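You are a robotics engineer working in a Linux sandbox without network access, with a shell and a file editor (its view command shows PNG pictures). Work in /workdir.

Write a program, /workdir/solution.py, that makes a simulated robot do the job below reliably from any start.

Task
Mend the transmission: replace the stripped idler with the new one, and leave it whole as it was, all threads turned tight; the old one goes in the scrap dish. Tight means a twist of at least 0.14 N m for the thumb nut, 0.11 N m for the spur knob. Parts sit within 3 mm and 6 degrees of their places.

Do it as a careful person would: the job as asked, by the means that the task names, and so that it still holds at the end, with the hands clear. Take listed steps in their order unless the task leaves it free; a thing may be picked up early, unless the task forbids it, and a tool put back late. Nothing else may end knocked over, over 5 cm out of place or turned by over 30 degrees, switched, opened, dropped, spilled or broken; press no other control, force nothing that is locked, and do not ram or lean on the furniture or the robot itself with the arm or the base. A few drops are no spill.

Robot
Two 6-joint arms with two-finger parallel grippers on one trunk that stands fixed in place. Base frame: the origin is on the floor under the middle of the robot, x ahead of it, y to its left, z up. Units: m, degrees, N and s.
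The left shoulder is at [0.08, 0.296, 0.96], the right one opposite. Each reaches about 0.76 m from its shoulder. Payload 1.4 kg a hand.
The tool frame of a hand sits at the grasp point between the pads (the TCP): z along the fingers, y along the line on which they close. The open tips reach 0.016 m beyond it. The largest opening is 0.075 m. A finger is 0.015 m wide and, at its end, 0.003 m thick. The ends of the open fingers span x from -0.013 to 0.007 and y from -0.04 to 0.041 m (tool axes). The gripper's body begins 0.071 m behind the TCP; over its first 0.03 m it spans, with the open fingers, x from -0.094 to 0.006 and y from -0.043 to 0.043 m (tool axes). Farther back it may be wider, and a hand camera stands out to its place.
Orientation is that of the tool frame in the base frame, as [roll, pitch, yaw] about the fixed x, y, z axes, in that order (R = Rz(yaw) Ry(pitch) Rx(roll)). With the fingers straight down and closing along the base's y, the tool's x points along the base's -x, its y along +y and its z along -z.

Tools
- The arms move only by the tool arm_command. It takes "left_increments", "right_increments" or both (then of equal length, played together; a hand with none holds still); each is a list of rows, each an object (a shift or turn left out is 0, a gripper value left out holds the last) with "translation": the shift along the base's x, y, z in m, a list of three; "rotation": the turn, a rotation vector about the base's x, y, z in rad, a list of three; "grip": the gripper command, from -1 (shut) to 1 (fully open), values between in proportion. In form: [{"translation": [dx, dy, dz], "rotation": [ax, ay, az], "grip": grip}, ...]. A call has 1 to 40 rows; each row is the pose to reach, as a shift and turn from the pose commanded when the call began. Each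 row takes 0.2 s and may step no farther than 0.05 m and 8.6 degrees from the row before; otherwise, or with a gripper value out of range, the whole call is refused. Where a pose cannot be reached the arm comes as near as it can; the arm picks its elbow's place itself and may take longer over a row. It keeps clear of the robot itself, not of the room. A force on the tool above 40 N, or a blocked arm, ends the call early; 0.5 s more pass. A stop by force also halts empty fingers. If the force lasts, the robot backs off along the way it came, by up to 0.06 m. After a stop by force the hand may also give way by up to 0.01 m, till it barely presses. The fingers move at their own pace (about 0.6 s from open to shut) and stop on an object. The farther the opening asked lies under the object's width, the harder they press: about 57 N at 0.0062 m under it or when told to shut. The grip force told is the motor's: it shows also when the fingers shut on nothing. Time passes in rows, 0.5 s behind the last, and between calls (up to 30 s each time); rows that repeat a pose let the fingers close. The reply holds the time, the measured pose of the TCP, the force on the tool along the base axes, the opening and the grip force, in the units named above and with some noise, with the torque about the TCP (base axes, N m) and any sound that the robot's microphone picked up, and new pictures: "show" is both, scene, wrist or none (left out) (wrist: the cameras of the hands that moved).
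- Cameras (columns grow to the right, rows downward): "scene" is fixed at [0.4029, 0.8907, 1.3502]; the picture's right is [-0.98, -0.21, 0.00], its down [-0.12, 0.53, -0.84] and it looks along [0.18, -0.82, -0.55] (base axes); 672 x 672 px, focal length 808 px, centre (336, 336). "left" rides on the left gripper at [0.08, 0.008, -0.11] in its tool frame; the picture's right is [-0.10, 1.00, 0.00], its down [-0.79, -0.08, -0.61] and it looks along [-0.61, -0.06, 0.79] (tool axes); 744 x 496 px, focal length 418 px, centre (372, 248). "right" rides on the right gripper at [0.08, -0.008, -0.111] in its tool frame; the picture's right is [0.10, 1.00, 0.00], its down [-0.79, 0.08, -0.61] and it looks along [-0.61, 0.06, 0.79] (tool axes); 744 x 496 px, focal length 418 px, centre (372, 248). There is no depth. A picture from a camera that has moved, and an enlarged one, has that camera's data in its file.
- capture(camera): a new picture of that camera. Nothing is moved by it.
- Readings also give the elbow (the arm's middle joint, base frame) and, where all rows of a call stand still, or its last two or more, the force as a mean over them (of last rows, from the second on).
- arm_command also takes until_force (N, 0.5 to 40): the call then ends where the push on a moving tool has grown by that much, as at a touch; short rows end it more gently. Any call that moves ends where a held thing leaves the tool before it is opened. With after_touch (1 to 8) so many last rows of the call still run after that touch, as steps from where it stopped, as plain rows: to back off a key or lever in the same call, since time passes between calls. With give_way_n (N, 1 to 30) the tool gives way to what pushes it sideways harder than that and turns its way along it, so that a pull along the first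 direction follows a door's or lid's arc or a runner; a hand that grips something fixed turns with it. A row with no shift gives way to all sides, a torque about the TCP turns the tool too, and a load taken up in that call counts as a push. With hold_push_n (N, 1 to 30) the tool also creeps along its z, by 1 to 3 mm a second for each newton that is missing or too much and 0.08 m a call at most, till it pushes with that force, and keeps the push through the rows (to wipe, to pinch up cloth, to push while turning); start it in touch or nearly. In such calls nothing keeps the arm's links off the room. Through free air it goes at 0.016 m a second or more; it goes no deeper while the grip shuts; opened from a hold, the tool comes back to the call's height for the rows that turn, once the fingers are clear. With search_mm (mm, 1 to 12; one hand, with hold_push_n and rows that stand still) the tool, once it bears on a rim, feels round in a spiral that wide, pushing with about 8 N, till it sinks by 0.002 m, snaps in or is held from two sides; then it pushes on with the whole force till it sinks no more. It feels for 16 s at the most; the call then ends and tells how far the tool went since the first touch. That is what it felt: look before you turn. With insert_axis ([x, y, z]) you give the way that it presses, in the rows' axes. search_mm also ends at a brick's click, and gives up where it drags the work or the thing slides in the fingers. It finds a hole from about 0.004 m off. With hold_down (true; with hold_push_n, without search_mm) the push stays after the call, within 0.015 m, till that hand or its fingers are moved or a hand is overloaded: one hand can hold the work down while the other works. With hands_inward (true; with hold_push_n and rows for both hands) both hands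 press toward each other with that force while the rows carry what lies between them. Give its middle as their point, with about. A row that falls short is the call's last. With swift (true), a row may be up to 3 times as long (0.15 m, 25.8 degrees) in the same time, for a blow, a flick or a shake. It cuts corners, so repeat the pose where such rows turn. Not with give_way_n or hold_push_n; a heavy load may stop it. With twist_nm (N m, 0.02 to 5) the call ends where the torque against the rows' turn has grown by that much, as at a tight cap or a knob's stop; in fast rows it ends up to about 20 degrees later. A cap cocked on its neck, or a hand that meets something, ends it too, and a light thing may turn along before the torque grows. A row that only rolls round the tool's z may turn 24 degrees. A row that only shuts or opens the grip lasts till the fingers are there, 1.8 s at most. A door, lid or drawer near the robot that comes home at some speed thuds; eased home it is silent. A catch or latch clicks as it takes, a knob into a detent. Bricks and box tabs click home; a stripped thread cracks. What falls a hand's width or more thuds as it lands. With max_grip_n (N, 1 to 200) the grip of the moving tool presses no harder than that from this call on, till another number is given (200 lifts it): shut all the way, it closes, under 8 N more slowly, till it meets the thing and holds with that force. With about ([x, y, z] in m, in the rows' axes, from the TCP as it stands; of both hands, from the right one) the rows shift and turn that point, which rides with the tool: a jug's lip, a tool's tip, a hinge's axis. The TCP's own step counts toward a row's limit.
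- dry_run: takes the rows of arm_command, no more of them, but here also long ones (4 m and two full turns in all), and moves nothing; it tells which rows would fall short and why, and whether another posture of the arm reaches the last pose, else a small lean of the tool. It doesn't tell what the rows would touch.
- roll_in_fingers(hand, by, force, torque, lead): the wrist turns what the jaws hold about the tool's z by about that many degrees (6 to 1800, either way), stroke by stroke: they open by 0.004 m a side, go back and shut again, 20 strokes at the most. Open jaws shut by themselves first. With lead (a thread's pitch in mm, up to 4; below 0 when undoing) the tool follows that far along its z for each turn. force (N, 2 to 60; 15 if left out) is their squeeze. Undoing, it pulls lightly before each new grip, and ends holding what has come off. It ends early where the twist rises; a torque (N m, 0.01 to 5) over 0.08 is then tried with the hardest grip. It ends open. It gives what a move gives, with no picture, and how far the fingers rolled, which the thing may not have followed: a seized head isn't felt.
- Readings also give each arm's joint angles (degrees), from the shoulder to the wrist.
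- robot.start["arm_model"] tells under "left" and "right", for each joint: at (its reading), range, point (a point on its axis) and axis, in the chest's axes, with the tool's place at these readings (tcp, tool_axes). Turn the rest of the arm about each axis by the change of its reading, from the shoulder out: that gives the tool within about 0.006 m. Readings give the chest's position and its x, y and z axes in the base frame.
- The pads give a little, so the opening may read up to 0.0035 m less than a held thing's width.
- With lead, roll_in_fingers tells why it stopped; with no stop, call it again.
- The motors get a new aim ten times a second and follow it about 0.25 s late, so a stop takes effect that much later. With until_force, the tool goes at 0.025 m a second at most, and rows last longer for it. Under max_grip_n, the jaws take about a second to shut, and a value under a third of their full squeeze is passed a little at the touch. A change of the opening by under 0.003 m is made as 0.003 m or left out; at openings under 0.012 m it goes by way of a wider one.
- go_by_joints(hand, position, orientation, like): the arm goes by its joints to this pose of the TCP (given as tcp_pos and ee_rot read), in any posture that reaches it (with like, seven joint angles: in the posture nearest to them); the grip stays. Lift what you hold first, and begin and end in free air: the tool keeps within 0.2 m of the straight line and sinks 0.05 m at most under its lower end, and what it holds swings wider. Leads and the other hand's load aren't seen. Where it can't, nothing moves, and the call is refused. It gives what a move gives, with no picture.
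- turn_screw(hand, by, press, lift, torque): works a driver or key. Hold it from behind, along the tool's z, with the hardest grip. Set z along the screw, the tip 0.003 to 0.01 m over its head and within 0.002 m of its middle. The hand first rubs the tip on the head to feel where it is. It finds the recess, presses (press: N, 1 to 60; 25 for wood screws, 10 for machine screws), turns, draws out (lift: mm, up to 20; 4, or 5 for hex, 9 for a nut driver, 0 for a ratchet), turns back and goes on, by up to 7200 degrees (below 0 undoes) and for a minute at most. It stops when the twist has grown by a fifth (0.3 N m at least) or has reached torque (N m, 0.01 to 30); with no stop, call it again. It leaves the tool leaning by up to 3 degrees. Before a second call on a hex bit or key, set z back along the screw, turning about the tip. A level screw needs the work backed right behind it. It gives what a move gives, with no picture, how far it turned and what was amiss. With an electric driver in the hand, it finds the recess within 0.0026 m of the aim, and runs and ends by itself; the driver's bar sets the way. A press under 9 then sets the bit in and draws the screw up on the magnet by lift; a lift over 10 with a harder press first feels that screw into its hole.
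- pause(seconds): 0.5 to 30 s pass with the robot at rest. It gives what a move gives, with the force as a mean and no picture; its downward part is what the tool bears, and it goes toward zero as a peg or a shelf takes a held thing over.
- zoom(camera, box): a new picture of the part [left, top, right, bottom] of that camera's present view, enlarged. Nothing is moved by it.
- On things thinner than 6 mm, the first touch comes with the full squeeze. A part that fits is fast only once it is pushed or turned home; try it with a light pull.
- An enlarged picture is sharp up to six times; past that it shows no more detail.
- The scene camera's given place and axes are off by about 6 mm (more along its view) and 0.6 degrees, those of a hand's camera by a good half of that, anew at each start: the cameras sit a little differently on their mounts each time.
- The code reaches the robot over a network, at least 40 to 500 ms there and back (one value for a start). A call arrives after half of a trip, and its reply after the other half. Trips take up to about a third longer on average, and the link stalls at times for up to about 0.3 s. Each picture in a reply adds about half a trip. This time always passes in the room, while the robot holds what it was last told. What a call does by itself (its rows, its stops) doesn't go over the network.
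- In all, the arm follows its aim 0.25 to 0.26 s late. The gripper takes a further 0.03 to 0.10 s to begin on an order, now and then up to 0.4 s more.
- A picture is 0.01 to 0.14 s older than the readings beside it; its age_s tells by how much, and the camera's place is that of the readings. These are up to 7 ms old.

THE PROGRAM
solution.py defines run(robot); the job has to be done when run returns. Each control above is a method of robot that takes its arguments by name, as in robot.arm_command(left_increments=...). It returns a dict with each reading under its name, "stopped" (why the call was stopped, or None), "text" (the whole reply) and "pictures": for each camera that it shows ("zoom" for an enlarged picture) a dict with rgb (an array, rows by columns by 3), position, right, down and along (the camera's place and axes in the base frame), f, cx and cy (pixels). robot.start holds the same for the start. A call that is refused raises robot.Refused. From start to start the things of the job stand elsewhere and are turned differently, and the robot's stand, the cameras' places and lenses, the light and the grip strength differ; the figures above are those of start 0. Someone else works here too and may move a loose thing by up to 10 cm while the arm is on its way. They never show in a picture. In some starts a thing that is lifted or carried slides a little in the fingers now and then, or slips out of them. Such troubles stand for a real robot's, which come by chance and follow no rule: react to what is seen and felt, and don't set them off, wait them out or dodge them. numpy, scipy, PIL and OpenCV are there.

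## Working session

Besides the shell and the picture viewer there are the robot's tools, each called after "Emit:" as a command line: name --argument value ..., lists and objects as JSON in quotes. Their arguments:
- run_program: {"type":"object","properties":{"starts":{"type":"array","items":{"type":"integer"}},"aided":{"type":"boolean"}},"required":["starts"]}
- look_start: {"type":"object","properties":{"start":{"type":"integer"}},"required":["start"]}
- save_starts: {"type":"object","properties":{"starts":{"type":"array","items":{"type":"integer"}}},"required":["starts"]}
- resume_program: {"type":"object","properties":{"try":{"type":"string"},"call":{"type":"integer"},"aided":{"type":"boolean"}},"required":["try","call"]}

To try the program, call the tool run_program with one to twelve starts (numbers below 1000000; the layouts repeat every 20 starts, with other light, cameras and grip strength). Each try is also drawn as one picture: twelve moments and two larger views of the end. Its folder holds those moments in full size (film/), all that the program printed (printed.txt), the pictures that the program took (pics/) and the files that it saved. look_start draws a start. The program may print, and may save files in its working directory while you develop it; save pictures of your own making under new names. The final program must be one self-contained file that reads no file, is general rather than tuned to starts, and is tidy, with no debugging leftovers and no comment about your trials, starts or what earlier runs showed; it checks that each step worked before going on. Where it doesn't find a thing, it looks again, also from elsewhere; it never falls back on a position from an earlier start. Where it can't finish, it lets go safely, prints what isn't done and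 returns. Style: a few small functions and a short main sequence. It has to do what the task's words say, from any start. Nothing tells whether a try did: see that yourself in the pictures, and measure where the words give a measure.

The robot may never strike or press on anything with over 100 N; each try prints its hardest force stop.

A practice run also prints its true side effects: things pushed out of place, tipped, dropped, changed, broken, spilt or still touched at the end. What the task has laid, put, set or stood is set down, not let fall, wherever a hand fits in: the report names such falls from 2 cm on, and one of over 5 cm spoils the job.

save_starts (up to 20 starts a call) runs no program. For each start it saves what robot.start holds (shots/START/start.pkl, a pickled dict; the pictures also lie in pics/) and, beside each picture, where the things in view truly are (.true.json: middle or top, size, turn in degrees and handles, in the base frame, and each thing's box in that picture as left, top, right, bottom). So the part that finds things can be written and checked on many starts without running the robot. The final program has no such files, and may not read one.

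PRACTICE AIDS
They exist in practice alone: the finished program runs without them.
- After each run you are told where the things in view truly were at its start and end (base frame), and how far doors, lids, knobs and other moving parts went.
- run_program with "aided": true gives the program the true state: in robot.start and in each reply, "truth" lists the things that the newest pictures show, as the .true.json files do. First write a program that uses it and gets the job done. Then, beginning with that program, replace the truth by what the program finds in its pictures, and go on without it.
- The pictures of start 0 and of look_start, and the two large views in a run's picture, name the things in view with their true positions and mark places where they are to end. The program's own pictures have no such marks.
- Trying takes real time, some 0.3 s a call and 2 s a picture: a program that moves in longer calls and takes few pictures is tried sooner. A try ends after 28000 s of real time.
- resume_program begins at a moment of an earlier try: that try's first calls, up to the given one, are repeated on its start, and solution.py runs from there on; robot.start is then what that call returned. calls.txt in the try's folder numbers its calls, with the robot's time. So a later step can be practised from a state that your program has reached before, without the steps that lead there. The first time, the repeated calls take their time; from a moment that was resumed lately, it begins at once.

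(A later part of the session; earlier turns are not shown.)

```bash
cd /workdir; grep -v -e '\] #' -e pull runs/024*/log.txt | sed -e 's/| l t[0-9]* pads \[[^]]*\]//' -e 's/Tz.*//' | cut -c1-150 | head -90
```

```text
[547] anchored [ 1.   1.  -4.5 -2.2  4.  -2.7]  lag [ 0.9  1.1 -4.5] -0.2 F [ 3.1 -2.   0.4] 
[550] in hand left thumb nut [-0.4  0.2  0.2  0.3  0.   0.1] err [-0.3  0.2 -0.1] yaw -16.0 tilt 1
[555] TRIAL (0, 0)
[557]   feel 0 0 [ 0.9 70.2 56.3] [ 0.9 69.7 56.1] 4.1  lag [ 0.6 -1.3  1.7] -0.4 F [-2.   1.1  0.8] 
[559]   feel 1 0 [-0.8 69.4 51.9] [-0.3 70.  52.3] 0.3  lag [ 0.  -1.1  1.2] -1.0 F [-5.9  2.2  0.1] 
[561]   feel 2 0 [ 0.4 69.8 52.7] [ 0.4 69.9 52.4] 0.4  lag [ 0.6 -1.2  5. ] -0.6 F [-0.5 -0.8  3. ] 
[563]   feel 3 1 [-0.1 70.2 51.3] [ 0.6 69.8 52.3] 0.3  lag [ 0.9 -1.3  1. ] -0.5 F [-2.   0.4  4.8] 
   truth thumb nut [ 0. 70. 59.] -22.0 0; thumb nut [-148.   46.    7.] -91.0 0;
[571] in hand left thumb nut [-0.8  0.2 -0.3 -0.2 -0.3 -0.1] err [ 0.2 -0.4 -0. ] yaw -40.0 tilt 1
[576] TRIAL (0, 0)
[578]   feel 0 0 [ 1.9 69.9 57.2] [ 2.5 70.8 57.3] 5.3  lag [1.5 1.  2.9] -0.1 F [ 0.5  0.  -0.1] 
[580]   feel 1 0 [-0.1 69.  51.9] [ 0.2 69.8 52.2] 0.1  lag [ 0.7  0.6 -0.1] -0.3 F [-2.6  1.6 -1.7] 
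[582]   feel 2 0 [ 1.1 71.4 51.9] [ 0.5 69.9 52.1] 0.1  lag [1.1 0.5 5. ] -0.4 F [-8.4  3.8 -0.6] 
[584]   feel 3 1 [-0.7 68.4 51.5] [ 0.6 69.8 52.1] 0.1  lag [1.5 0.3 1. ] -0.5 F [-6.4  2.7  5.8] 
   truth thumb nut [ 0. 70. 59.] -44.0 0; thumb nut [-148.   46.    7.] -91.0 0;
[592] in hand left thumb nut [-0.4  0.1  0.  -0.  -0.2  0. ] err [ 0.3  0.8 -0. ] yaw -63.0 tilt 1
[596] TRIAL (1.5, 0)
[598]   feel 0 0 [ 1.4 70.2 56.9] [ 1.3 69.9 56.7] 4.7  lag [-0.2 -1.   0.7] -0.2 F [ 2.4 -1.1  0.4] 
[600]   feel 1 0 [ 0.1 70.3 52. ] [ 0.2 69.9 52.2] 0.2  lag [-1.3 -1.   0.5] -2.6 F [-1.3  2.3 -0.5] 
[602]   feel 2 0 [ 0.3 68.1 51.9] [ 1.  69.7 52.2] 0.2  lag [-1.3 -1.3  5. ] -0.8 F [-6.2  3.4  2.1] 
[604]   feel 3 1 [ 1.8 71.  52.2] [ 1.1 69.7 52.1] 0.1  lag [-1.5 -1.4  1. ] -0.8 F [ 7.5 -2.7  5.7] 
   truth thumb nut [ 0. 70. 59.] -70.0 0; thumb nut [-148.   46.    7.] -91.0 0;
[612] in hand left thumb nut [-0.5  0.1 -0.   0.2 -0.  -0. ] err [0.  0.4 0.2] yaw -90.0 tilt 1
[619] TRIAL (-1.5, 0)
[621]   feel 0 0 [-0.2 70.3 55.8] [ 0.1 70.6 56.4] 4.4  lag [ 0.5 -0.5  1. ] -0.1 F [-6.6  2.5  0.3] 
[623]   feel 1 0 [ 0.5 70.1 52.8] [ 0.  69.9 52.2] 0.2  lag [ 1.3 -0.8  0.8] -2.2 F [ 2.7  0.3 -0.3] 
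[625]   feel 2 0 [ 0.8 70.5 52.3] [ 0.6 69.8 52.3] 0.3  lag [ 2.6 -0.9  5.1] -0.4 F [ 5.7 -1.9  2.2] 
[627]   feel 3 1 [-0.9 69.3 50.9] [ 0.4 69.8 52.2] 0.2  lag [ 3.8 -1.1  0.9] -0.2 F [-4.4  1.6  4.1] 
   truth thumb nut [ 0. 70. 59.] -98.0 0; thumb nut [-148.   46.    7.] -91.0 0;
[635] in hand left thumb nut [-0.3  0.   0.2 -0.3  0.1  0. ] err [0.3 0.1 0.3] yaw -119.0 tilt 1
[640] TRIAL (0, 1.5)
[642]   feel 0 0 [-0.9 71.2 54.4] [-0.6 71.6 55.2] 3.2  lag [-0.2 -1.   0.8] -0.2 F [-8.1  3.2 -0.9] 
[644]   feel 1 0 [-0.2 70.5 53.9] [-0.4 70.3 53.8] 1.8  lag [-0.3 -2.1  3.6] -0.4 F [-2.4  0.5  0.1] 
[646]   feel 2 0 [-0.3 70.3 52.5] [-0.3 70.  52.5] 0.5  lag [-0.4 -3.   3.7] -0.6 F [-5.7  1.5  0.8] 
[648]   feel 3 0 [ 0.4 71.1 52.8] [-0.2 70.  52.4] 0.4  lag [-0.6 -3.9  4.9] -0.6 F [-2.2 -0.1  2.4] 
[650]   feel 4 1 [-0.5 70.3 52.2] [-0.2 70.  52.4] 0.4  lag [-0.7 -4.7  1. ] -0.7 F [ 5.4 -4.5  5.4] 
   truth thumb nut [ 0. 70. 59.] -120.0 0; thumb nut [-148.   46.    7.] -91.0 0;
[658] in hand left thumb nut [-0.   0.1  0.5  0.6  0.3 -0. ] err [0.1 0.4 0.3] yaw -138.0 tilt 1
[663] TRIAL (0, -1.5)
[665]   feel 0 0 [-1.3 66.5 56.5] [-1.4 66.1 56.3] 4.3  lag [-1.3 -2.6  1. ] -0.4 F [ 4.6 -0.9 -0.3] 
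[667]   feel 1 0 [ 1.8 67.7 55.2] [ 1.4 66.8 55.9] 3.9  lag [ 0.5 -3.3  4.5] -0.9 F [-6.7  2.8 -0.9] 
[669]   feel 2 1 [ 1.5 67.5 55.5] [ 2.  67.1 55.8] 3.8  lag [ 1.9 -3.9  1. ] -0.4 F [-3.8  1.1  5.1] 
[671]   feel 3 2 [ 2.1 68.1 56. ] [ 1.8 67.6 55.9] 3.9  lag [ 3.  -4.4  1.1] -0.4 F [0.2 0.3 5.2] 
[673]   feel 4 3 [ 1.3 67.8 55.9] [ 1.7 68.3 55.8] 3.8  lag [ 4.1 -4.4  0.9] -0.2 F [-0.9  0.3  5. ] 
[675]   feel 5 4 [ 1.4 68.  56.1] [ 1.5 68.7 55.8] 3.8  lag [ 4.9 -3.7  1. ] -0.1 F [ 6.5 -1.4  3.8] 
[677]   feel 6 5 [-1.3 70.3 52.3] [-1.2 70.4 52.8] 0.8  lag [ 3.3 -1.6 -2. ] -1.1 F [-2.1  1.6  3.1] 
[679]   feel 7 5 [-0.6 69.6 52.6] [-0.5 70.2 52.6] 0.6  lag [ 3.2 -0.3  0.7] -0.3 F [0.6 0.4 7. ] 
   truth thumb nut [ 0. 70. 59.] -147.0 0; thumb nut [-148.   46.    7.] -91.0 0;
```

```bash
cd /workdir && ls && wc -l dev/*.py && cat mk.py
```

```text
__pycache__
bak
dev
kin.py
mk.py
mk.sh
mont.py
old
pics
runs
shots
solution.py
start0
   179 dev/arm.py
    32 dev/armerr.py
    27 dev/ba.py
    43 dev/dbg.py
    16 dev/e1.py
    14 dev/e2.py
     8 dev/e3.py
    15 dev/e4.py
    26 dev/e5.py
    44 dev/e6.py
    13 dev/e7.py
    32 dev/f1.py
    22 dev/f2.py
    21 dev/f3.py
    22 dev/f4.py
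    13 dev/fing.py
    59 dev/fitmodel.py
    14 dev/g1.py
    21 dev/g2.py
    17 dev/g3.py
    14 dev/g4.py
    17 dev/g5.py
    29 dev/g6.py
    15 dev/g7.py
    17 dev/g8.py
    12 dev/g9.py
   559 dev/job.py
    17 dev/lagan.py
    32 dev/lib0.py
    41 dev/main0.py
    12 dev/model.py
    19 dev/parts0.py
    48 dev/pfit.py
     8 dev/pio.py
    84 dev/things.py
    73 dev/trace.py
   303 dev/vis.py
    32 dev/x1.py
    25 dev/x10.py
    10 dev/x2.py
    57 dev/x3.py
     9 dev/x4.py
    25 dev/x5.py
    21 dev/x6.py
    38 dev/x7.py
    12 dev/x8.py
    19 dev/x9.py
  2186 total
"""mk.py main.py [run call]: builds solution.py for development; mk.py final: the tidy one"""
import sys,pickle,glob,base64,zlib,py_compile
R=lambda f:open(f'/workdir/dev/{f}').read()
main=sys.argv[1]
body=''.join(R(f) for f in ('vis.py','things.py','arm.py','job.py'))
if main=='final':
    s=''.join(l for l in (body+R('main.py')).splitlines(True) if not l.rstrip().endswith('# dev'))
else:
    s=body+''.join(R(f) for f in main.split(','))+R('trace.py')
    if len(sys.argv)>2:
        marks=pickle.load(open(glob.glob(f'/workdir/runs/{sys.argv[2]}*/trace.pkl')[0],'rb'))[2]
        m=[m for m in marks if m[1]==int(sys.argv[3])][-1]; print(m[:3])
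        s+=f'RESUME=pickle.loads(zlib.decompress(base64.b64decode({base64.b64encode(zlib.compress(m[3]))!r})))\n'
open('/workdir/solution.py','w').write(s); py_compile.compile('/workdir/solution.py',doraise=True)
```

```bash
cd /workdir && cat dev/vis.py
```

```text
"""Replaces the stripped idler of the transmission and puts the transmission together again.

Shapes are given in mm; all else is in m. Poses are 4 x 4 matrices in the gearbox's frame, whose origin lies on the
table under the middle of the cover, with y toward the shaft and z up.
"""
import cv2
import numpy as np
from scipy.spatial.transform import Rotation

MM = 1e-3
X, Y, Z = np.eye(3)
inv, norm = np.linalg.inv, np.linalg.norm


class Mishap(Exception):
    """A step went wrong in a way that another try may mend."""


# ---------------------------------------------------------------- poses

def pose(position=(0, 0, 0), rotation=np.eye(3)):
    matrix = np.eye(4)
    matrix[:3, :3], matrix[:3, 3] = rotation, position
    return matrix


def turn(vector):
    return Rotation.from_rotvec(vector).as_matrix()


def turn_of(matrix):
    return Rotation.from_matrix(matrix[:3, :3]).as_rotvec()


def spin(degrees):
    return pose(rotation=turn(Z * np.radians(degrees)))


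def spin_of(matrix):
    return np.degrees(np.arctan2(-matrix[0, 1], matrix[1, 1]))


def apply(matrix, points):
    return np.asarray(points) @ matrix[:3, :3].T + matrix[:3, 3]


def shifted(matrix, by):
    return pose(by) @ matrix


def turned(matrix, about, degrees):
    return pose(about) @ spin(degrees) @ pose(-about) @ matrix


def gap(start, end):
    return np.r_[end[:3, 3] - start[:3, 3], turn_of(end @ inv(start))]


def moved(matrix, by):
    return pose(matrix[:3, 3] + by[:3], turn(by[3:]) @ matrix[:3, :3])


# ---------------------------------------------------------------- shapes

WOOD, GREY, BLACK, RED, BLUE, WHITE, HOLE, BRASS, SHINY = range(9)
# lightness, red against green, yellow against blue
COLOURS = np.array([(0, .2, .55), (0, 0, 0), (-1.2, 0, 0), (-.6, 1.6, .8), (-.8, -.7, -1.1),
                    (.2, 0, .05), (-1.8, 0, 0), (-.5, .3, .9), (np.nan,) * 3])


class Prism:
    """An upright convex solid with the colours of its top and its sides. If not sharp, it only hides others."""

    def __init__(self, outline, low, high, top, side=None, sharp=True):
        self.outline, self.low, self.high = np.array(outline) * MM, low * MM, high * MM
        self.top, self.side, self.sharp = top, top if side is None else side, sharp
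        self.sides = np.roll(self.outline, -1, 0) - self.outline
        outward = self.sides[:, ::-1] * (1, -1) / norm(self.sides, axis=1)[:, None]
        self.normals = np.vstack([Z, -Z, np.c_[outward, np.zeros(len(outward))]])
        self.offsets = np.r_[self.high, -self.low, (outward * self.outline).sum(1)]

    def placed(self, place):
        outline = apply(place, np.c_[self.outline, np.zeros(len(self.outline))])[:, :2]
        return Prism(outline / MM, (self.low + place[2, 3]) / MM, (self.high + place[2, 3]) / MM,
                     self.top, self.side, self.sharp)

    def corners(self):
        return np.vstack([np.c_[self.outline, np.full(len(self.outline), z)] for z in (self.low, self.high)])

    def covers(self, points, margin):
        """Whether any of the points lies in the solid, under it or within the margin of that."""
        return np.delete(points @ self.normals.T - self.offsets < margin, 1, axis=1).all(1).any()

    def hit(self, eye, rays):
        """How far along each ray the solid is met, and the colour there."""
        rate = rays @ self.normals.T
        reach = (self.offsets - self.normals @ eye) / np.where(rate == 0, 1e-12, rate)
        entry = np.where(rate < 0, reach, -np.inf)
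        near, far = entry.max(1), np.where(rate >= 0, reach, np.inf).min(1)
        return np.where((near < far) & (near > 0), near, np.inf), np.where(entry.argmax(1) == 0, self.top, self.side)

    def edges(self, eye, spacing):
        """Points on the rims and on the upright contours, with their directions."""
        lengths = norm(self.sides, axis=1)
        ends = np.cumsum(lengths)
        along = np.linspace(0, ends[-1], max(12, int(ends[-1] / spacing)), endpoint=False) + 1e-4
        i = np.searchsorted(ends, along)
        way = self.sides[i] / lengths[i, None]
        rim = self.outline[i] + way * (along - ends[i] + lengths[i])[:, None]
        levels = (self.high, self.low) if self.high - self.low > 0.5 * MM else (self.high,)
        rows = [np.c_[rim, np.full(len(rim), z), way, np.zeros(len(rim))] for z in levels]
        facing = self.normals[2:] @ eye > self.offsets[2:]
        heights = np.arange(self.low + spacing / 2, self.high, spacing)
        rows += [[*corner, z, *Z] for corner in self.outline[facing != np.roll(facing, 1)] for z in heights]
        return np.vstack(rows)


SIGNS = ((1, 1), (-1, 1), (-1, -1), (1, -1))


def block(x, y, half_x, half_y, *rest, radius=0., **more):
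    steps = np.linspace(0, 90, 5) if radius else [45]
    return Prism([(x + sx * (half_x - radius) + radius * np.cos(a), y + sy * (half_y - radius) + radius * np.sin(a))
                  for k, (sx, sy) in enumerate(SIGNS) for a in np.radians(np.add(steps, 90 * k))], *rest, **more)


def disc(x, y, radius, *rest, sides=32, **more):
    angles = np.linspace(0, 2 * np.pi, sides, endpoint=False)
    return Prism(np.c_[x + radius * np.cos(angles), y + radius * np.sin(angles)], *rest, **more)


def mark(x, y, radius, z, colour=SHINY, sides=40):
    return disc(x, y, radius, z, z + 0.02, colour, sides=sides)


def gear(teeth, height, colour):
    flank = np.array([(-1.3, 1.03, 0), (0, 0.76, 0), (1, 0.36, 0)]) + X * teeth / 2
    tooth = np.vstack([flank * (1, -1, 1), flank[::-1]])
    return [disc(0, 0, teeth / 2 - 1.2, 0, height, colour, SHINY, sharp=False),
            *(Prism(apply(spin(360 * k / teeth), tooth)[:, :2], 0, height, colour, SHINY) for k in range(teeth))]


def cast(solids, eye, rays, ground):
    hits = [solid.hit(eye, rays) for solid in solids]
    depth, colour = np.array([h[0] for h in hits]), np.array([h[1] for h in hits])
    first = depth.argmin(0), np.arange(len(rays))
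    return depth[first], np.where(np.isfinite(depth[first]), colour[first], ground)


# ---------------------------------------------------------------- pictures

class Picture:
    def __init__(self, shot):
        self.rgb, self.f = shot['rgb'], shot['f']
        self.centre = np.array([shot['cx'], shot['cy']]) - 0.5
        axes = np.c_[shot['right'], shot['down'], shot['along']]
        self.pose = pose(shot['position'], Rotation.from_matrix(axes).as_matrix())
        smooth = cv2.GaussianBlur(self.rgb.astype(np.float32), (0, 0), 0.8)
        r, g, b = np.moveaxis(smooth / (smooth.mean(2, keepdims=True) + 20), 2, 0)
        light = np.sqrt(smooth.mean(2) / np.percentile(smooth.mean(2), 70))
        self.features = np.dstack([2.5 * light, r - g, (r + g) / 2 - b]).astype(np.float32)
        self.free = np.ones(self.rgb.shape[:2], np.uint8)

    def project(self, points):
        return self.f * points[..., :2] / np.maximum(points[..., 2:], 1e-3) + self.centre

    def rays(self, pixels):
        pixels = np.asarray(pixels, float)
        return np.concatenate([(pixels - self.centre) / self.f, np.ones_like(pixels[..., :1])], -1)

    def at_height(self, pixel, height):
        ray = self.pose[:3, :3] @ self.rays(pixel)
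        return self.pose[:3, 3] + ray * (height - self.pose[2, 3]) / min(ray[2], -1e-3)

    def sample(self, image, pixels):
        pixels = pixels.astype(np.float32)
        return cv2.remap(image, pixels[..., 0], pixels[..., 1], cv2.INTER_LINEAR, borderMode=cv2.BORDER_REPLICATE)

    def shows(self, pixels, margin=3):
        inside = ((pixels > margin) & (pixels < np.array(self.free.shape[::-1]) - margin - 1)).all(-1)
        return inside & (self.sample(self.free, pixels.reshape(1, -1, 2))[0] > 0).reshape(inside.shape)

    def hide(self, points):
        """Masks the hull of points that are given in the camera's frame."""
        hull = cv2.convexHull(np.round(self.project(points).clip(-1e4, 1e4)).astype(np.int32))
        cv2.fillConvexPoly(self.free, hull, 0)
        cv2.polylines(self.free, [hull], True, 0, int(4 + self.f / 100))

    def across(self, view, edges):
        """Where edge points appear, and the picture's direction across each."""
        at = self.project(apply(view, edges[:, :3]))
        way = self.project(apply(view, edges[:, :3] + 1e-4 * edges[:, 3:6])) - at
        return at, way[:, ::-1] * (1, -1) / (norm(way, axis=1)[:, None] + 1e-9)

    def colours(self):
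        """The colour of each pixel, judged against the wood that fills most of the picture's upper half."""
        level = np.log(cv2.GaussianBlur(self.rgb.astype(np.float32), (0, 0), 1.) + 8)
        half = len(level) // 2
        r, g, b = np.moveaxis(level - np.median(level[:half][self.free[:half] > 0], axis=0), 2, 0)
        light, red, yellow = (r + g + b) / 3, r - g, (r + g) / 2 - b
        return np.select([red > 0.45, (yellow < -0.9) & (red < -0.4), (light < -0.3) & (yellow > 0.05), light < -0.65,
                          yellow < -0.22], [RED, BLUE, BRASS, BLACK, WHITE], WOOD)


def seen_edges(picture, view, solids, ground):
    """Model edges that should show: point, direction, and the change of colour across them."""
    eye = inv(view)[:3, 3]
    spacing = np.clip(5 * norm(eye) / picture.f, 0.6 * MM, 3 * MM)
    edges = np.vstack([solid.edges(eye, spacing) for solid in solids if solid.sharp])
    at, normal = picture.across(view, edges)
    keep = picture.shows(at)
    keep[keep] = cast(solids, eye, edges[keep, :3] - eye, ground)[0] > 0.997
    edges, at, normal = edges[keep], at[keep], normal[keep]
    before, after = (cast(solids, eye, picture.rays(at + s * normal) @ view[:3, :3], ground)[1] for s in (-1, 1))
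    change = COLOURS[after] - COLOURS[before]
    return np.c_[edges, change / (norm(change, axis=1)[:, None] + 1e-9)][change.any(1)]


def edge_strength(slopes, change):
    signed = (slopes * np.nan_to_num(change)).sum(-1)
    return np.where(np.isnan(change[..., 0]), norm(slopes, axis=-1), signed)


def match(picture, view, edges, reach):
    """For each edge point the offset in pixels of the likeliest edge in the picture, and its weight."""
    at, normal = picture.across(view, edges)
    steps = np.arange(-reach - 2, reach + 3)
    line, along = at[:, None] + steps[:, None] * normal[:, None], normal[:, None, ::-1] * (1, -1)
    profile = sum(picture.sample(picture.features, line + s * along) for s in (-1.5, 0, 1.5)) / 3
    strength = edge_strength(profile[:, 2:] - profile[:, :-2], edges[:, None, 6:])
    left, mid, right = strength[:, :-2], strength[:, 1:-1], strength[:, 2:]
    merit = np.where((mid >= left) & (mid > right), mid, 0) * np.exp(-(steps[2:-2] / reach) ** 2)
    best = np.arange(len(edges)), merit.argmax(1)
    left, mid, right = left[best], mid[best], right[best]
    offset = steps[2:-2][best[1]] + np.clip((right - left) / (2 * (2 * mid - left - right) + 1e-9), -1, 1)
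    return at, normal, offset, np.clip((mid - 0.03) / 0.08, 0, 1) * (merit[best] > 0) * picture.shows(at)


def best_shift(picture, view, edges, reach):
    """Turns the camera to the shift of the picture at which the model's edges match best; gives the score too."""
    if len(edges) < 20:
        return -1, view
    at, normal = picture.across(view, edges)
    step = max(1., reach / 16)
    smooth = cv2.GaussianBlur(picture.features, (0, 0), step)
    line = np.arange(-reach, reach + 1, step)
    shifts = np.stack(np.meshgrid(line, line), -1).reshape(-1, 2)
    pick = slice(None, None, 1 + len(at) // 300)
    before, after = (picture.sample(smooth, (at + s * step * normal)[pick, None] + shifts) for s in (-1, 1))
    score = np.tanh(edge_strength(after - before, edges[pick, None, 6:]) / 0.3).mean(0)
    shift = shifts[(score - 0.03 * (norm(shifts, axis=1) / reach) ** 2).argmax()]
    old, new = picture.rays([at.mean(0), at.mean(0) + shift])
    return score.max(), pose(rotation=turn(np.cross(old, new) / norm(old) / norm(new))) @ view


def fit(picture, edges_from, guesses, pivot, spread, search):
    """The pose of a model in the camera's frame, and the share of its edges that were found.

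    spread is how far a guess may be off (m, and rad about the pivot); search is the same in pixels.
    """
    starts = [(*best_shift(picture, guess, edges_from(guess), search), guess) for guess in guesses]
    _, view, guess = max(starts, key=lambda start: start[0])
    prior = np.diag(np.repeat(spread, 3) ** -2.)
    for reach in (10, 10, 7, 5, 4, 3, 3):
        if reach in (10, 4):
            edges = edges_from(view)
        if len(edges) < 20:
            return guess, 0.
        at, normal, offset, weight = match(picture, view, edges, reach)
        points, centre = apply(view, edges[:, :3]), apply(view, pivot)
        rate = np.c_[normal, -(normal * points[:, :2]).sum(1) / points[:, 2]] * (picture.f / points[:, 2:])
        rate = np.c_[rate, np.cross(points - centre, rate)]
        drift = np.r_[centre - apply(guess, pivot), turn_of(view @ inv(guess))]
        step = np.zeros(6)
        for scale in (reach, reach / 2, reach / 3, reach / 4):
            trust = 0.1 * weight / (1 + ((offset - rate @ step) / scale) ** 2) ** 2
            step = np.linalg.solve(rate.T * trust @ rate + prior, rate.T @ (trust * offset) - prior @ drift)
        view = pose(centre + step[:3], turn(step[3:])) @ pose(-centre) @ view
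    return view, np.mean((weight > 0.3) & (abs(offset - rate @ step) < 1.5))


def locate(picture, solids, guesses, spread, search, ground=WOOD):
    """Fits solids to the picture from guesses at their pose, which may be off sideways by search (m)."""
    pivot = Z * max(solid.high for solid in solids) * 0.7
    views = [inv(picture.pose) @ guess for guess in guesses]
    view, share = fit(picture, lambda view: seen_edges(picture, view, solids, ground), views, pivot, spread,
                      search * picture.f / norm(apply(views[0], pivot)))
    trace('locate', picture=picture, solids=solids, guesses=guesses, view=view, share=share, pivot=pivot, spread=spread, search=search, ground=ground)  # dev
    return picture.pose @ view, share


def blobs(picture, colour, height, radius, on_wood=True):
    """Points of the table above which a patch of about this colour and size shows."""
    colours, seen, kernel = picture.colours(), picture.free > 0, np.ones((5, 5))
    mask = cv2.morphologyEx(((colours == colour) & seen).astype(np.uint8), cv2.MORPH_CLOSE, kernel)
    count, labels, stats, middles = cv2.connectedComponentsWithStats(mask)
    for label in range(1, count):
        point = picture.at_height(middles[label], height)
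        depth = apply(inv(picture.pose), point)[2]
        if depth < 0.6 and 0.1 < stats[label, cv2.CC_STAT_AREA] * (depth / picture.f / radius) ** 2 / np.pi < 2.5:
            ring = (cv2.dilate((labels == label).astype(np.uint8), kernel, iterations=3) > mask) & seen
            if not on_wood or 2 * np.isin(colours[ring], (WOOD, BRASS)).sum() > ring.sum():
                yield point * (1, 1, 0)
```

```bash
cd /workdir && cat dev/things.py
```

```text
# ---------------------------------------------------------------- the things

BASE = [block(0, -2, 45.7, 103.7, 0, 7.5, GREY, WOOD), block(0, -5, 39.5, 26.6, 9, 15.8, RED),
        block(0, -5, 27.2, 52.7, 9.3, 24.5, BLACK, radius=6.5), block(0, 0, 9.7, 79.6, 9.3, 24.5, BLACK),
        *(mark(35 * a, 93 * b - 2, 1.5, 10.8, HOLE, sides=12) for a, b in SIGNS),
        *(disc(0, y, radius, 24, top, SHINY, sides=12, sharp=False)
          for y, radius, top in ((70, 3, 56), (-70, 3, 56), (30, 7.5, 49), (30, 5.5, 59), (30, 3, 73))),
        disc(0, -29, 23, 22, 32.2, BRASS, sides=16, sharp=False), disc(0, -29, 10, 32, 41.2, BRASS, sides=12, sharp=False)]
HEXAGON = [mark(0, 0, 9.4, 13.97), mark(0, 0, 6.08, 14, sides=6)]


class Thing:
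    """A shape about the middle of its foot, the turn after which it is the same again, and where it was last."""
    period, fitted, place = 0, False, None

    def __init__(self, name):
        self.name, self.corners = name, np.vstack([solid.corners() for solid in self.solids])
        self.radius, self.height = norm(self.corners[:, :2], axis=1).max(), self.corners[:, 2].max()

    def placed(self):
        return [solid.placed(self.place) for solid in self.solids]


class Dish(Thing):
    colour, period, solids = RED, 180, [block(0, 0, 45, 60, 0, 25, RED, radius=8)]


class Part(Thing):
    """A part of the transmission.

    detail is its shape from close by, post the height at which its foot meets what it slides onto, grasp the height
    of the pads above its foot, and yaws are the hand's yaws that have room at its seat.
    """
    teeth, twist, rock, yaws = 0, 0, 7, range(-90, 46, 15)

    def __init__(self, name, y, z, fitted=True, angle=0):
        super().__init__(name)
        self.seat = pose(np.array([0, y, z]) * MM) @ spin(angle)
        self.fitted, self.place = fitted, self.seat if fitted else None


class Knob(Part):
    colour, twist, post, grasp, width, opening = RED, 0.17, 73 * MM, 8 * MM * Z, 22.6 * MM, 37 * MM
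    solids = [disc(0, 0, 11.6, 0, 12.3, RED), disc(0, 0, 8.4, 12.3, 14, RED)]
    detail = [mark(0, 0, 11.3, 12.5), mark(0, 0, 8.4, 14)]


class Spur(Part):
    colour, teeth, post, grasp, width, opening = BLUE, 45, 59 * MM, 13 * MM * Z, 18 * MM, 32 * MM
    period, yaws = 60, (-60, -45, -30, -15, 0)
    solids = [disc(0, 0, 22.5, 0, 6, BLUE), disc(0, 0, 10, 6, 14, BLUE)]
    detail = [*gear(45, 6, BLUE), disc(0, 0, 10, 6, 13.5, BLUE, sharp=False), HEXAGON[0]]


class Nut(Part):
    colour, twist, post, grasp, width, opening = WHITE, 0.2, 56 * MM, 10.5 * MM * Z, 18.7 * MM, 33 * MM
    solids = [disc(0, 0, 9.5, 4.3, 14.9, WHITE, WOOD), mark(0, 0, 3.25, 15, HOLE)]
    detail = [mark(0, 0, 9.25, 14.97), mark(0, 0, 3.25, 15)]


class Cover(Part):
    colour, post, grasp, width, opening = BLACK, 56 * MM, 13 * MM * Z, 54.6 * MM, 69 * MM
    period, rock, yaws = 360, 2, (-90,)
    solids = detail = [block(0, -5, 27.2, 52.7, 0.5, 20.1, BLACK, radius=6.5), block(0, 0, 9.7, 79.6, 0.5, 21, BLACK)]


class Idler(Part):
    teeth, post, grasp, width, opening = 28, 39 * MM, 17.5 * MM * Z, 14 * MM, 22 * MM
    period, rock, yaws = 360 / 28, 4, (-87,)

    def __init__(self, name, colour, fitted):
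        self.colour = colour
        self.solids = [disc(0, 0, 14.2, 0, 10, colour), disc(0, 0, 7.5, 10, 18.9, colour), mark(0, 0, 3.1, 19, HOLE)]
        self.detail = [*gear(28, 10, colour), disc(0, 0, 7.5, 10, 18.4, colour, sharp=False),
                       mark(0, 0, 5.54, 18.97), mark(0, 0, 3.1, 19)]
        super().__init__(name, 7, 22.2, fitted, self.period / 2)


def make_parts():
    return [Knob('spur knob', 30, 63), Spur('spur gear', 30, 49), Nut('left thumb nut', 70, 46),
            Nut('right thumb nut', -70, 46), Cover('cover', 0, 25),
            Idler('stripped idler', BRASS, True), Idler('new idler', WHITE, False)]
```

```bash
cd /workdir && cat dev/arm.py
```

```text
# ---------------------------------------------------------------- the arm

TABLE = 0.74  # a first guess at the table's height; the gearbox gives the true one
OPEN = 0.075
STIFFNESS = np.array([80, 80, 80, 30, 10, 10])  # of the joints, in N m per rad
GRASP = np.array([-0.5, 0, 10.5]) * MM  # the middle of the pads' ends, in the tool's axes
# A finger's contour as its camera sees it, and its root, in the tool's axes with y counted from the pad.
FINGER = np.array([(-31, 0, -18.8), (-24.5, 0, -8.5), (-19, 0, .3), (-9.5, 0, 11.6), (-5, 0, 15.8), (5, 0, 16),
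                   (5, 3.1, 16), (5, 7.5, -9), (5, 13.8, -25.6), (5, 20.4, -42)]) * MM
ROOT = np.array([(-60, 0, -60), (5, 26, -58)]) * MM
BODY = np.array([(x, y, -55) for x in (-94, -69, -44, -19, 6) for y in range(-90, 91, 15)]) * MM
CAMERA = np.array([(x, y, -90) for x in range(20, 111, 15) for y in range(-30, 31, 15)]) * MM


def hand_at(point, yaw, lean):
    """The tool's pose with its pads on a point, its fingers leaning forward about their closing line."""
    axes = turn(Z * np.radians(yaw)) @ turn(Y * np.radians(180 - lean))
    return pose(point - axes @ GRASP, axes)


def finger_edges(width):
    rows = []
    for side in (-1, 1):
        line = (FINGER + Y * width / 2) * (1, side, 1)
        for a, b in zip(line, line[1:]):
            count = int(norm(b - a) / (0.8 * MM))
            rows += [[*(a + (b - a) * (i + .5) / count), *(side * (b - a) / norm(b - a)), 1, 0, 0] for i in range(count)]
    return np.array(rows)


class Arm:
    """One arm, with what its camera has shown of the joints' errors. Its poses are true ones, not readings."""

    def __init__(self, robot, side):
        self.robot, self.side = robot, side
        model, chest = robot.start['arm_model'][side], np.array(robot.start['chest position'])
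        self.joints = [i for i, axis in enumerate(model['axis']) if any(axis)]
        self.rest, self.limits = (np.radians(model[key])[self.joints] for key in ('at', 'range'))
        self.points, self.axes = np.array(model['point'])[self.joints] + chest, np.array(model['axis'])[self.joints]
        self.rest_pose = pose(model['tcp'] + chest, Rotation.from_matrix(np.transpose(model['tool_axes'])).as_matrix())
        self.errors, self.box = np.zeros(6), pose(TABLE * Z)
        self.doubt = np.diag(np.r_[np.full(6, 0.03), 0.05, 0.05, 0.02, 0.1] ** 2)
        self.part, self.held, self.lean, self.caution = None, None, 0, 0.
        self.note(robot.start)
        self.command, self.aim = self.read, self.tool
        picture = Picture(robot.start['pictures'][side])
        self.f, self.size = picture.f, np.array(picture.free.shape[::-1])
        self.lens, self.knows_lens = inv(self.read) @ picture.pose, False
        self.find_lens(picture)

    def note(self, reply):
        self.reply = reply  # dev
        read = {key[len(self.side) + 1:]: value for key, value in reply.items() if key.startswith(self.side)}
        self.read = pose(read['tcp_pos'], Rotation.from_euler('xyz', read['ee_rot'], degrees=True).as_matrix())
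        self.posture, self.angles = list(read['joint angles']), np.radians(read['joint angles'])[self.joints]
        self.width, self.push, self.twist = read['grip_width'], read['wrist_force'][2], read['ft_torque'][2]

    def forward(self, angles):
        """The tool's pose in the base frame at these joint angles, and how it moves with each."""
        chain, points, axes = np.eye(4), [], []
        for point, axis, angle in zip(self.points, self.axes, angles - self.rest):
            points.append(apply(chain, point))
            axes.append(chain[:3, :3] @ axis)
            chain = chain @ pose(point, turn(axis * angle)) @ pose(-point)
        tool = chain @ self.rest_pose
        return tool, np.c_[np.cross(axes, tool[:3, 3] - points), axes].T

    def solve(self, target):
        """Joint angles for a pose, and whether they get there."""
        angles, scale = self.rest.copy(), np.repeat([1, 0.2], 3)
        for _ in range(20):
            tool, rate = self.forward(angles)
            miss, rate = gap(tool, self.box @ target) * scale, rate * scale[:, None]
            if norm(miss) < 1e-4:
                break
            step = np.linalg.solve(rate.T @ rate + 1e-4 * np.eye(6), rate.T @ miss)
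            angles = np.clip(angles + step / max(1, 2 * abs(step).max()), *self.limits.T)
        return angles, norm(miss) < 1e-3

    def reaches(self, target, bend=42):
        """Whether the arm takes a pose clear of the trunk, with its elbow bent and room left at each joint."""
        tool, camera = apply(self.box @ target, [(0, 0, 0), (0.11, 0, -0.12)])
        if min(tool[0] - 0.235, camera[0] - (0.18 if camera[2] < 0.89 else 0.135)) < self.caution:
            return False
        angles, solved = self.solve(target)
        room = np.minimum(angles - self.errors - self.limits[:, 0], self.limits[:, 1] - angles + self.errors)
        return solved and room.min() > np.radians(5) + 2 * self.caution and angles[2] > np.radians(bend)

    @property
    def tool(self):
        return inv(self.box) @ self.forward(self.angles + self.errors)[0] @ inv(self.forward(self.angles)[0]) @ self.read

    @property
    def load(self):
        return self.tool @ self.held

    def order(self, target, press):
        """The pose to command so that the tool truly gets to the target, and presses straight down there (N)."""
        angles = self.solve(target)[0]
        tool, rate = self.forward(angles)
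        return self.forward(angles - self.errors - press * rate[2] / STIFFNESS)[0] @ inv(tool) @ self.box @ target

    def go(self, *steps, speed=1., press=0., **options):
        """Runs through steps, each a pose for the tool or an opening of the jaws. True if twist_nm ended them."""
        rows, last = [], self.command
        for step in steps:
            if np.ndim(step):
                way, self.aim = gap(last, self.order(step, press)), step
                count = int(max(norm(way[:3]) / 0.04, norm(way[3:]) / 0.145) / speed) + 1
                rows += [(moved(last, way * (i + 1) / count), {}) for i in range(count)]
                last = rows[-1][0]
            else:
                rows.append((last, {'grip': 2 * step / OPEN - 1}))
        for first in range(0, len(rows), 40):
            batch = [(gap(self.command, at), more) for at, more in rows[first:first + 40]]
            increments = [{'translation': way[:3].tolist(), 'rotation': way[3:].tolist(), **more} for way, more in batch]
            reply = self.robot.arm_command(**{self.side + '_increments': increments}, **options)
            self.note(reply)
            self.command = moved(self.command, batch[-1][0])
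            if reply['stopped'] or 'out of reach' in reply['text']:
                self.command, self.aim = self.read, self.tool
                if 'torque grew' in reply['text']:
                    return True
                self.caution += 0 if reply['stopped'] else 8 * MM
                raise Mishap(f'the {self.side} arm ' + (reply['stopped'] or 'fell short'))
        if self.part and self.width < 0.6 * self.part.width:
            raise Mishap(f'the {self.part.name} is not in the fingers')
        return False

    def anchor(self):
        """Commands the present aim outright, so that later increments count from a known pose."""
        self.note(self.robot.go_by_joints(hand=self.side, position=self.command[:3, 3].tolist(), like=self.posture,
                                          orientation=Rotation.from_matrix(self.command[:3, :3]).as_euler('xyz', True).tolist()))

    def settle(self, target, within=MM, tries=12, axes=(1, 1, 0.6)):
        """Nudges the aim until the tool is at the target despite sag and friction."""
        for _ in range(tries):
            miss = gap(self.tool, target) * (*axes, 1, 1, 1)
            if norm(miss * np.repeat([1, 0.04], 3)) < within:
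                break
            self.go(moved(self.aim, 0.55 * gap(self.tool, target) * (*np.sign(axes), 1, 1, 1)))

    def look(self, around=None, radius=None):
        """A picture from the hand's camera, enlarged around a point if one is given, with the hand masked."""
        if around is None:
            reply = self.robot.capture(camera=self.side)
        else:
            point = apply(inv(self.tool @ self.lens), around)
            half = self.size * np.clip(self.f * radius / point[2] / self.size[1], 1 / 12, 1 / 2)
            middle = np.clip(self.f * point[:2] / point[2] + self.size / 2, half, self.size - half)
            reply = self.robot.zoom(camera=self.side, box=np.r_[middle - half, middle + half].round().astype(int).tolist())
        picture = Picture(next(iter(reply['pictures'].values())))
        if around is None and not self.knows_lens:
            self.find_lens(picture)
        picture.pose = self.tool @ self.lens
        picture.hide(apply(inv(self.lens), BODY))
        for side in (-1, 1):
            picture.hide(apply(inv(self.lens), (np.vstack([FINGER, ROOT]) + Y * self.width / 2) * (1, side, 1)))
        return picture

    def find_lens(self, picture):
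        """Learns from the fingers' contours where the camera truly sits on the hand."""
        view, share = fit(picture, lambda view: finger_edges(self.width), [inv(self.lens)], GRASP, (4 * MM, 0.001), 40)
        if share > 0.8:
            self.lens, self.knows_lens = inv(view), True

    def learn(self, seen):
        """Updates the joints' errors and the gearbox's pose from where the gearbox seems to be."""
        tool = self.box @ self.tool
        miss = gap(tool, self.box @ inv(seen) @ self.tool)
        rate = np.zeros((6, 10))
        rate[:, :6] = self.forward(self.angles + self.errors)[1]
        rate[:3, 6:9], rate[:, 9] = -np.eye(3), -np.r_[np.cross(Z, (tool - self.box)[:3, 3]), Z]
        doubt = self.doubt + np.diag(np.r_[np.full(6, 0.003), np.zeros(4)] ** 2)
        gain = doubt @ rate.T @ inv(rate @ doubt @ rate.T + np.diag(np.repeat([0.2 * MM, 0.002], 3) ** 2))
        step, self.doubt = gain @ miss, doubt - gain @ rate @ doubt
        self.errors, self.box = self.errors + step[:6], moved(self.box, np.r_[step[6:9], Z * step[9]])
```

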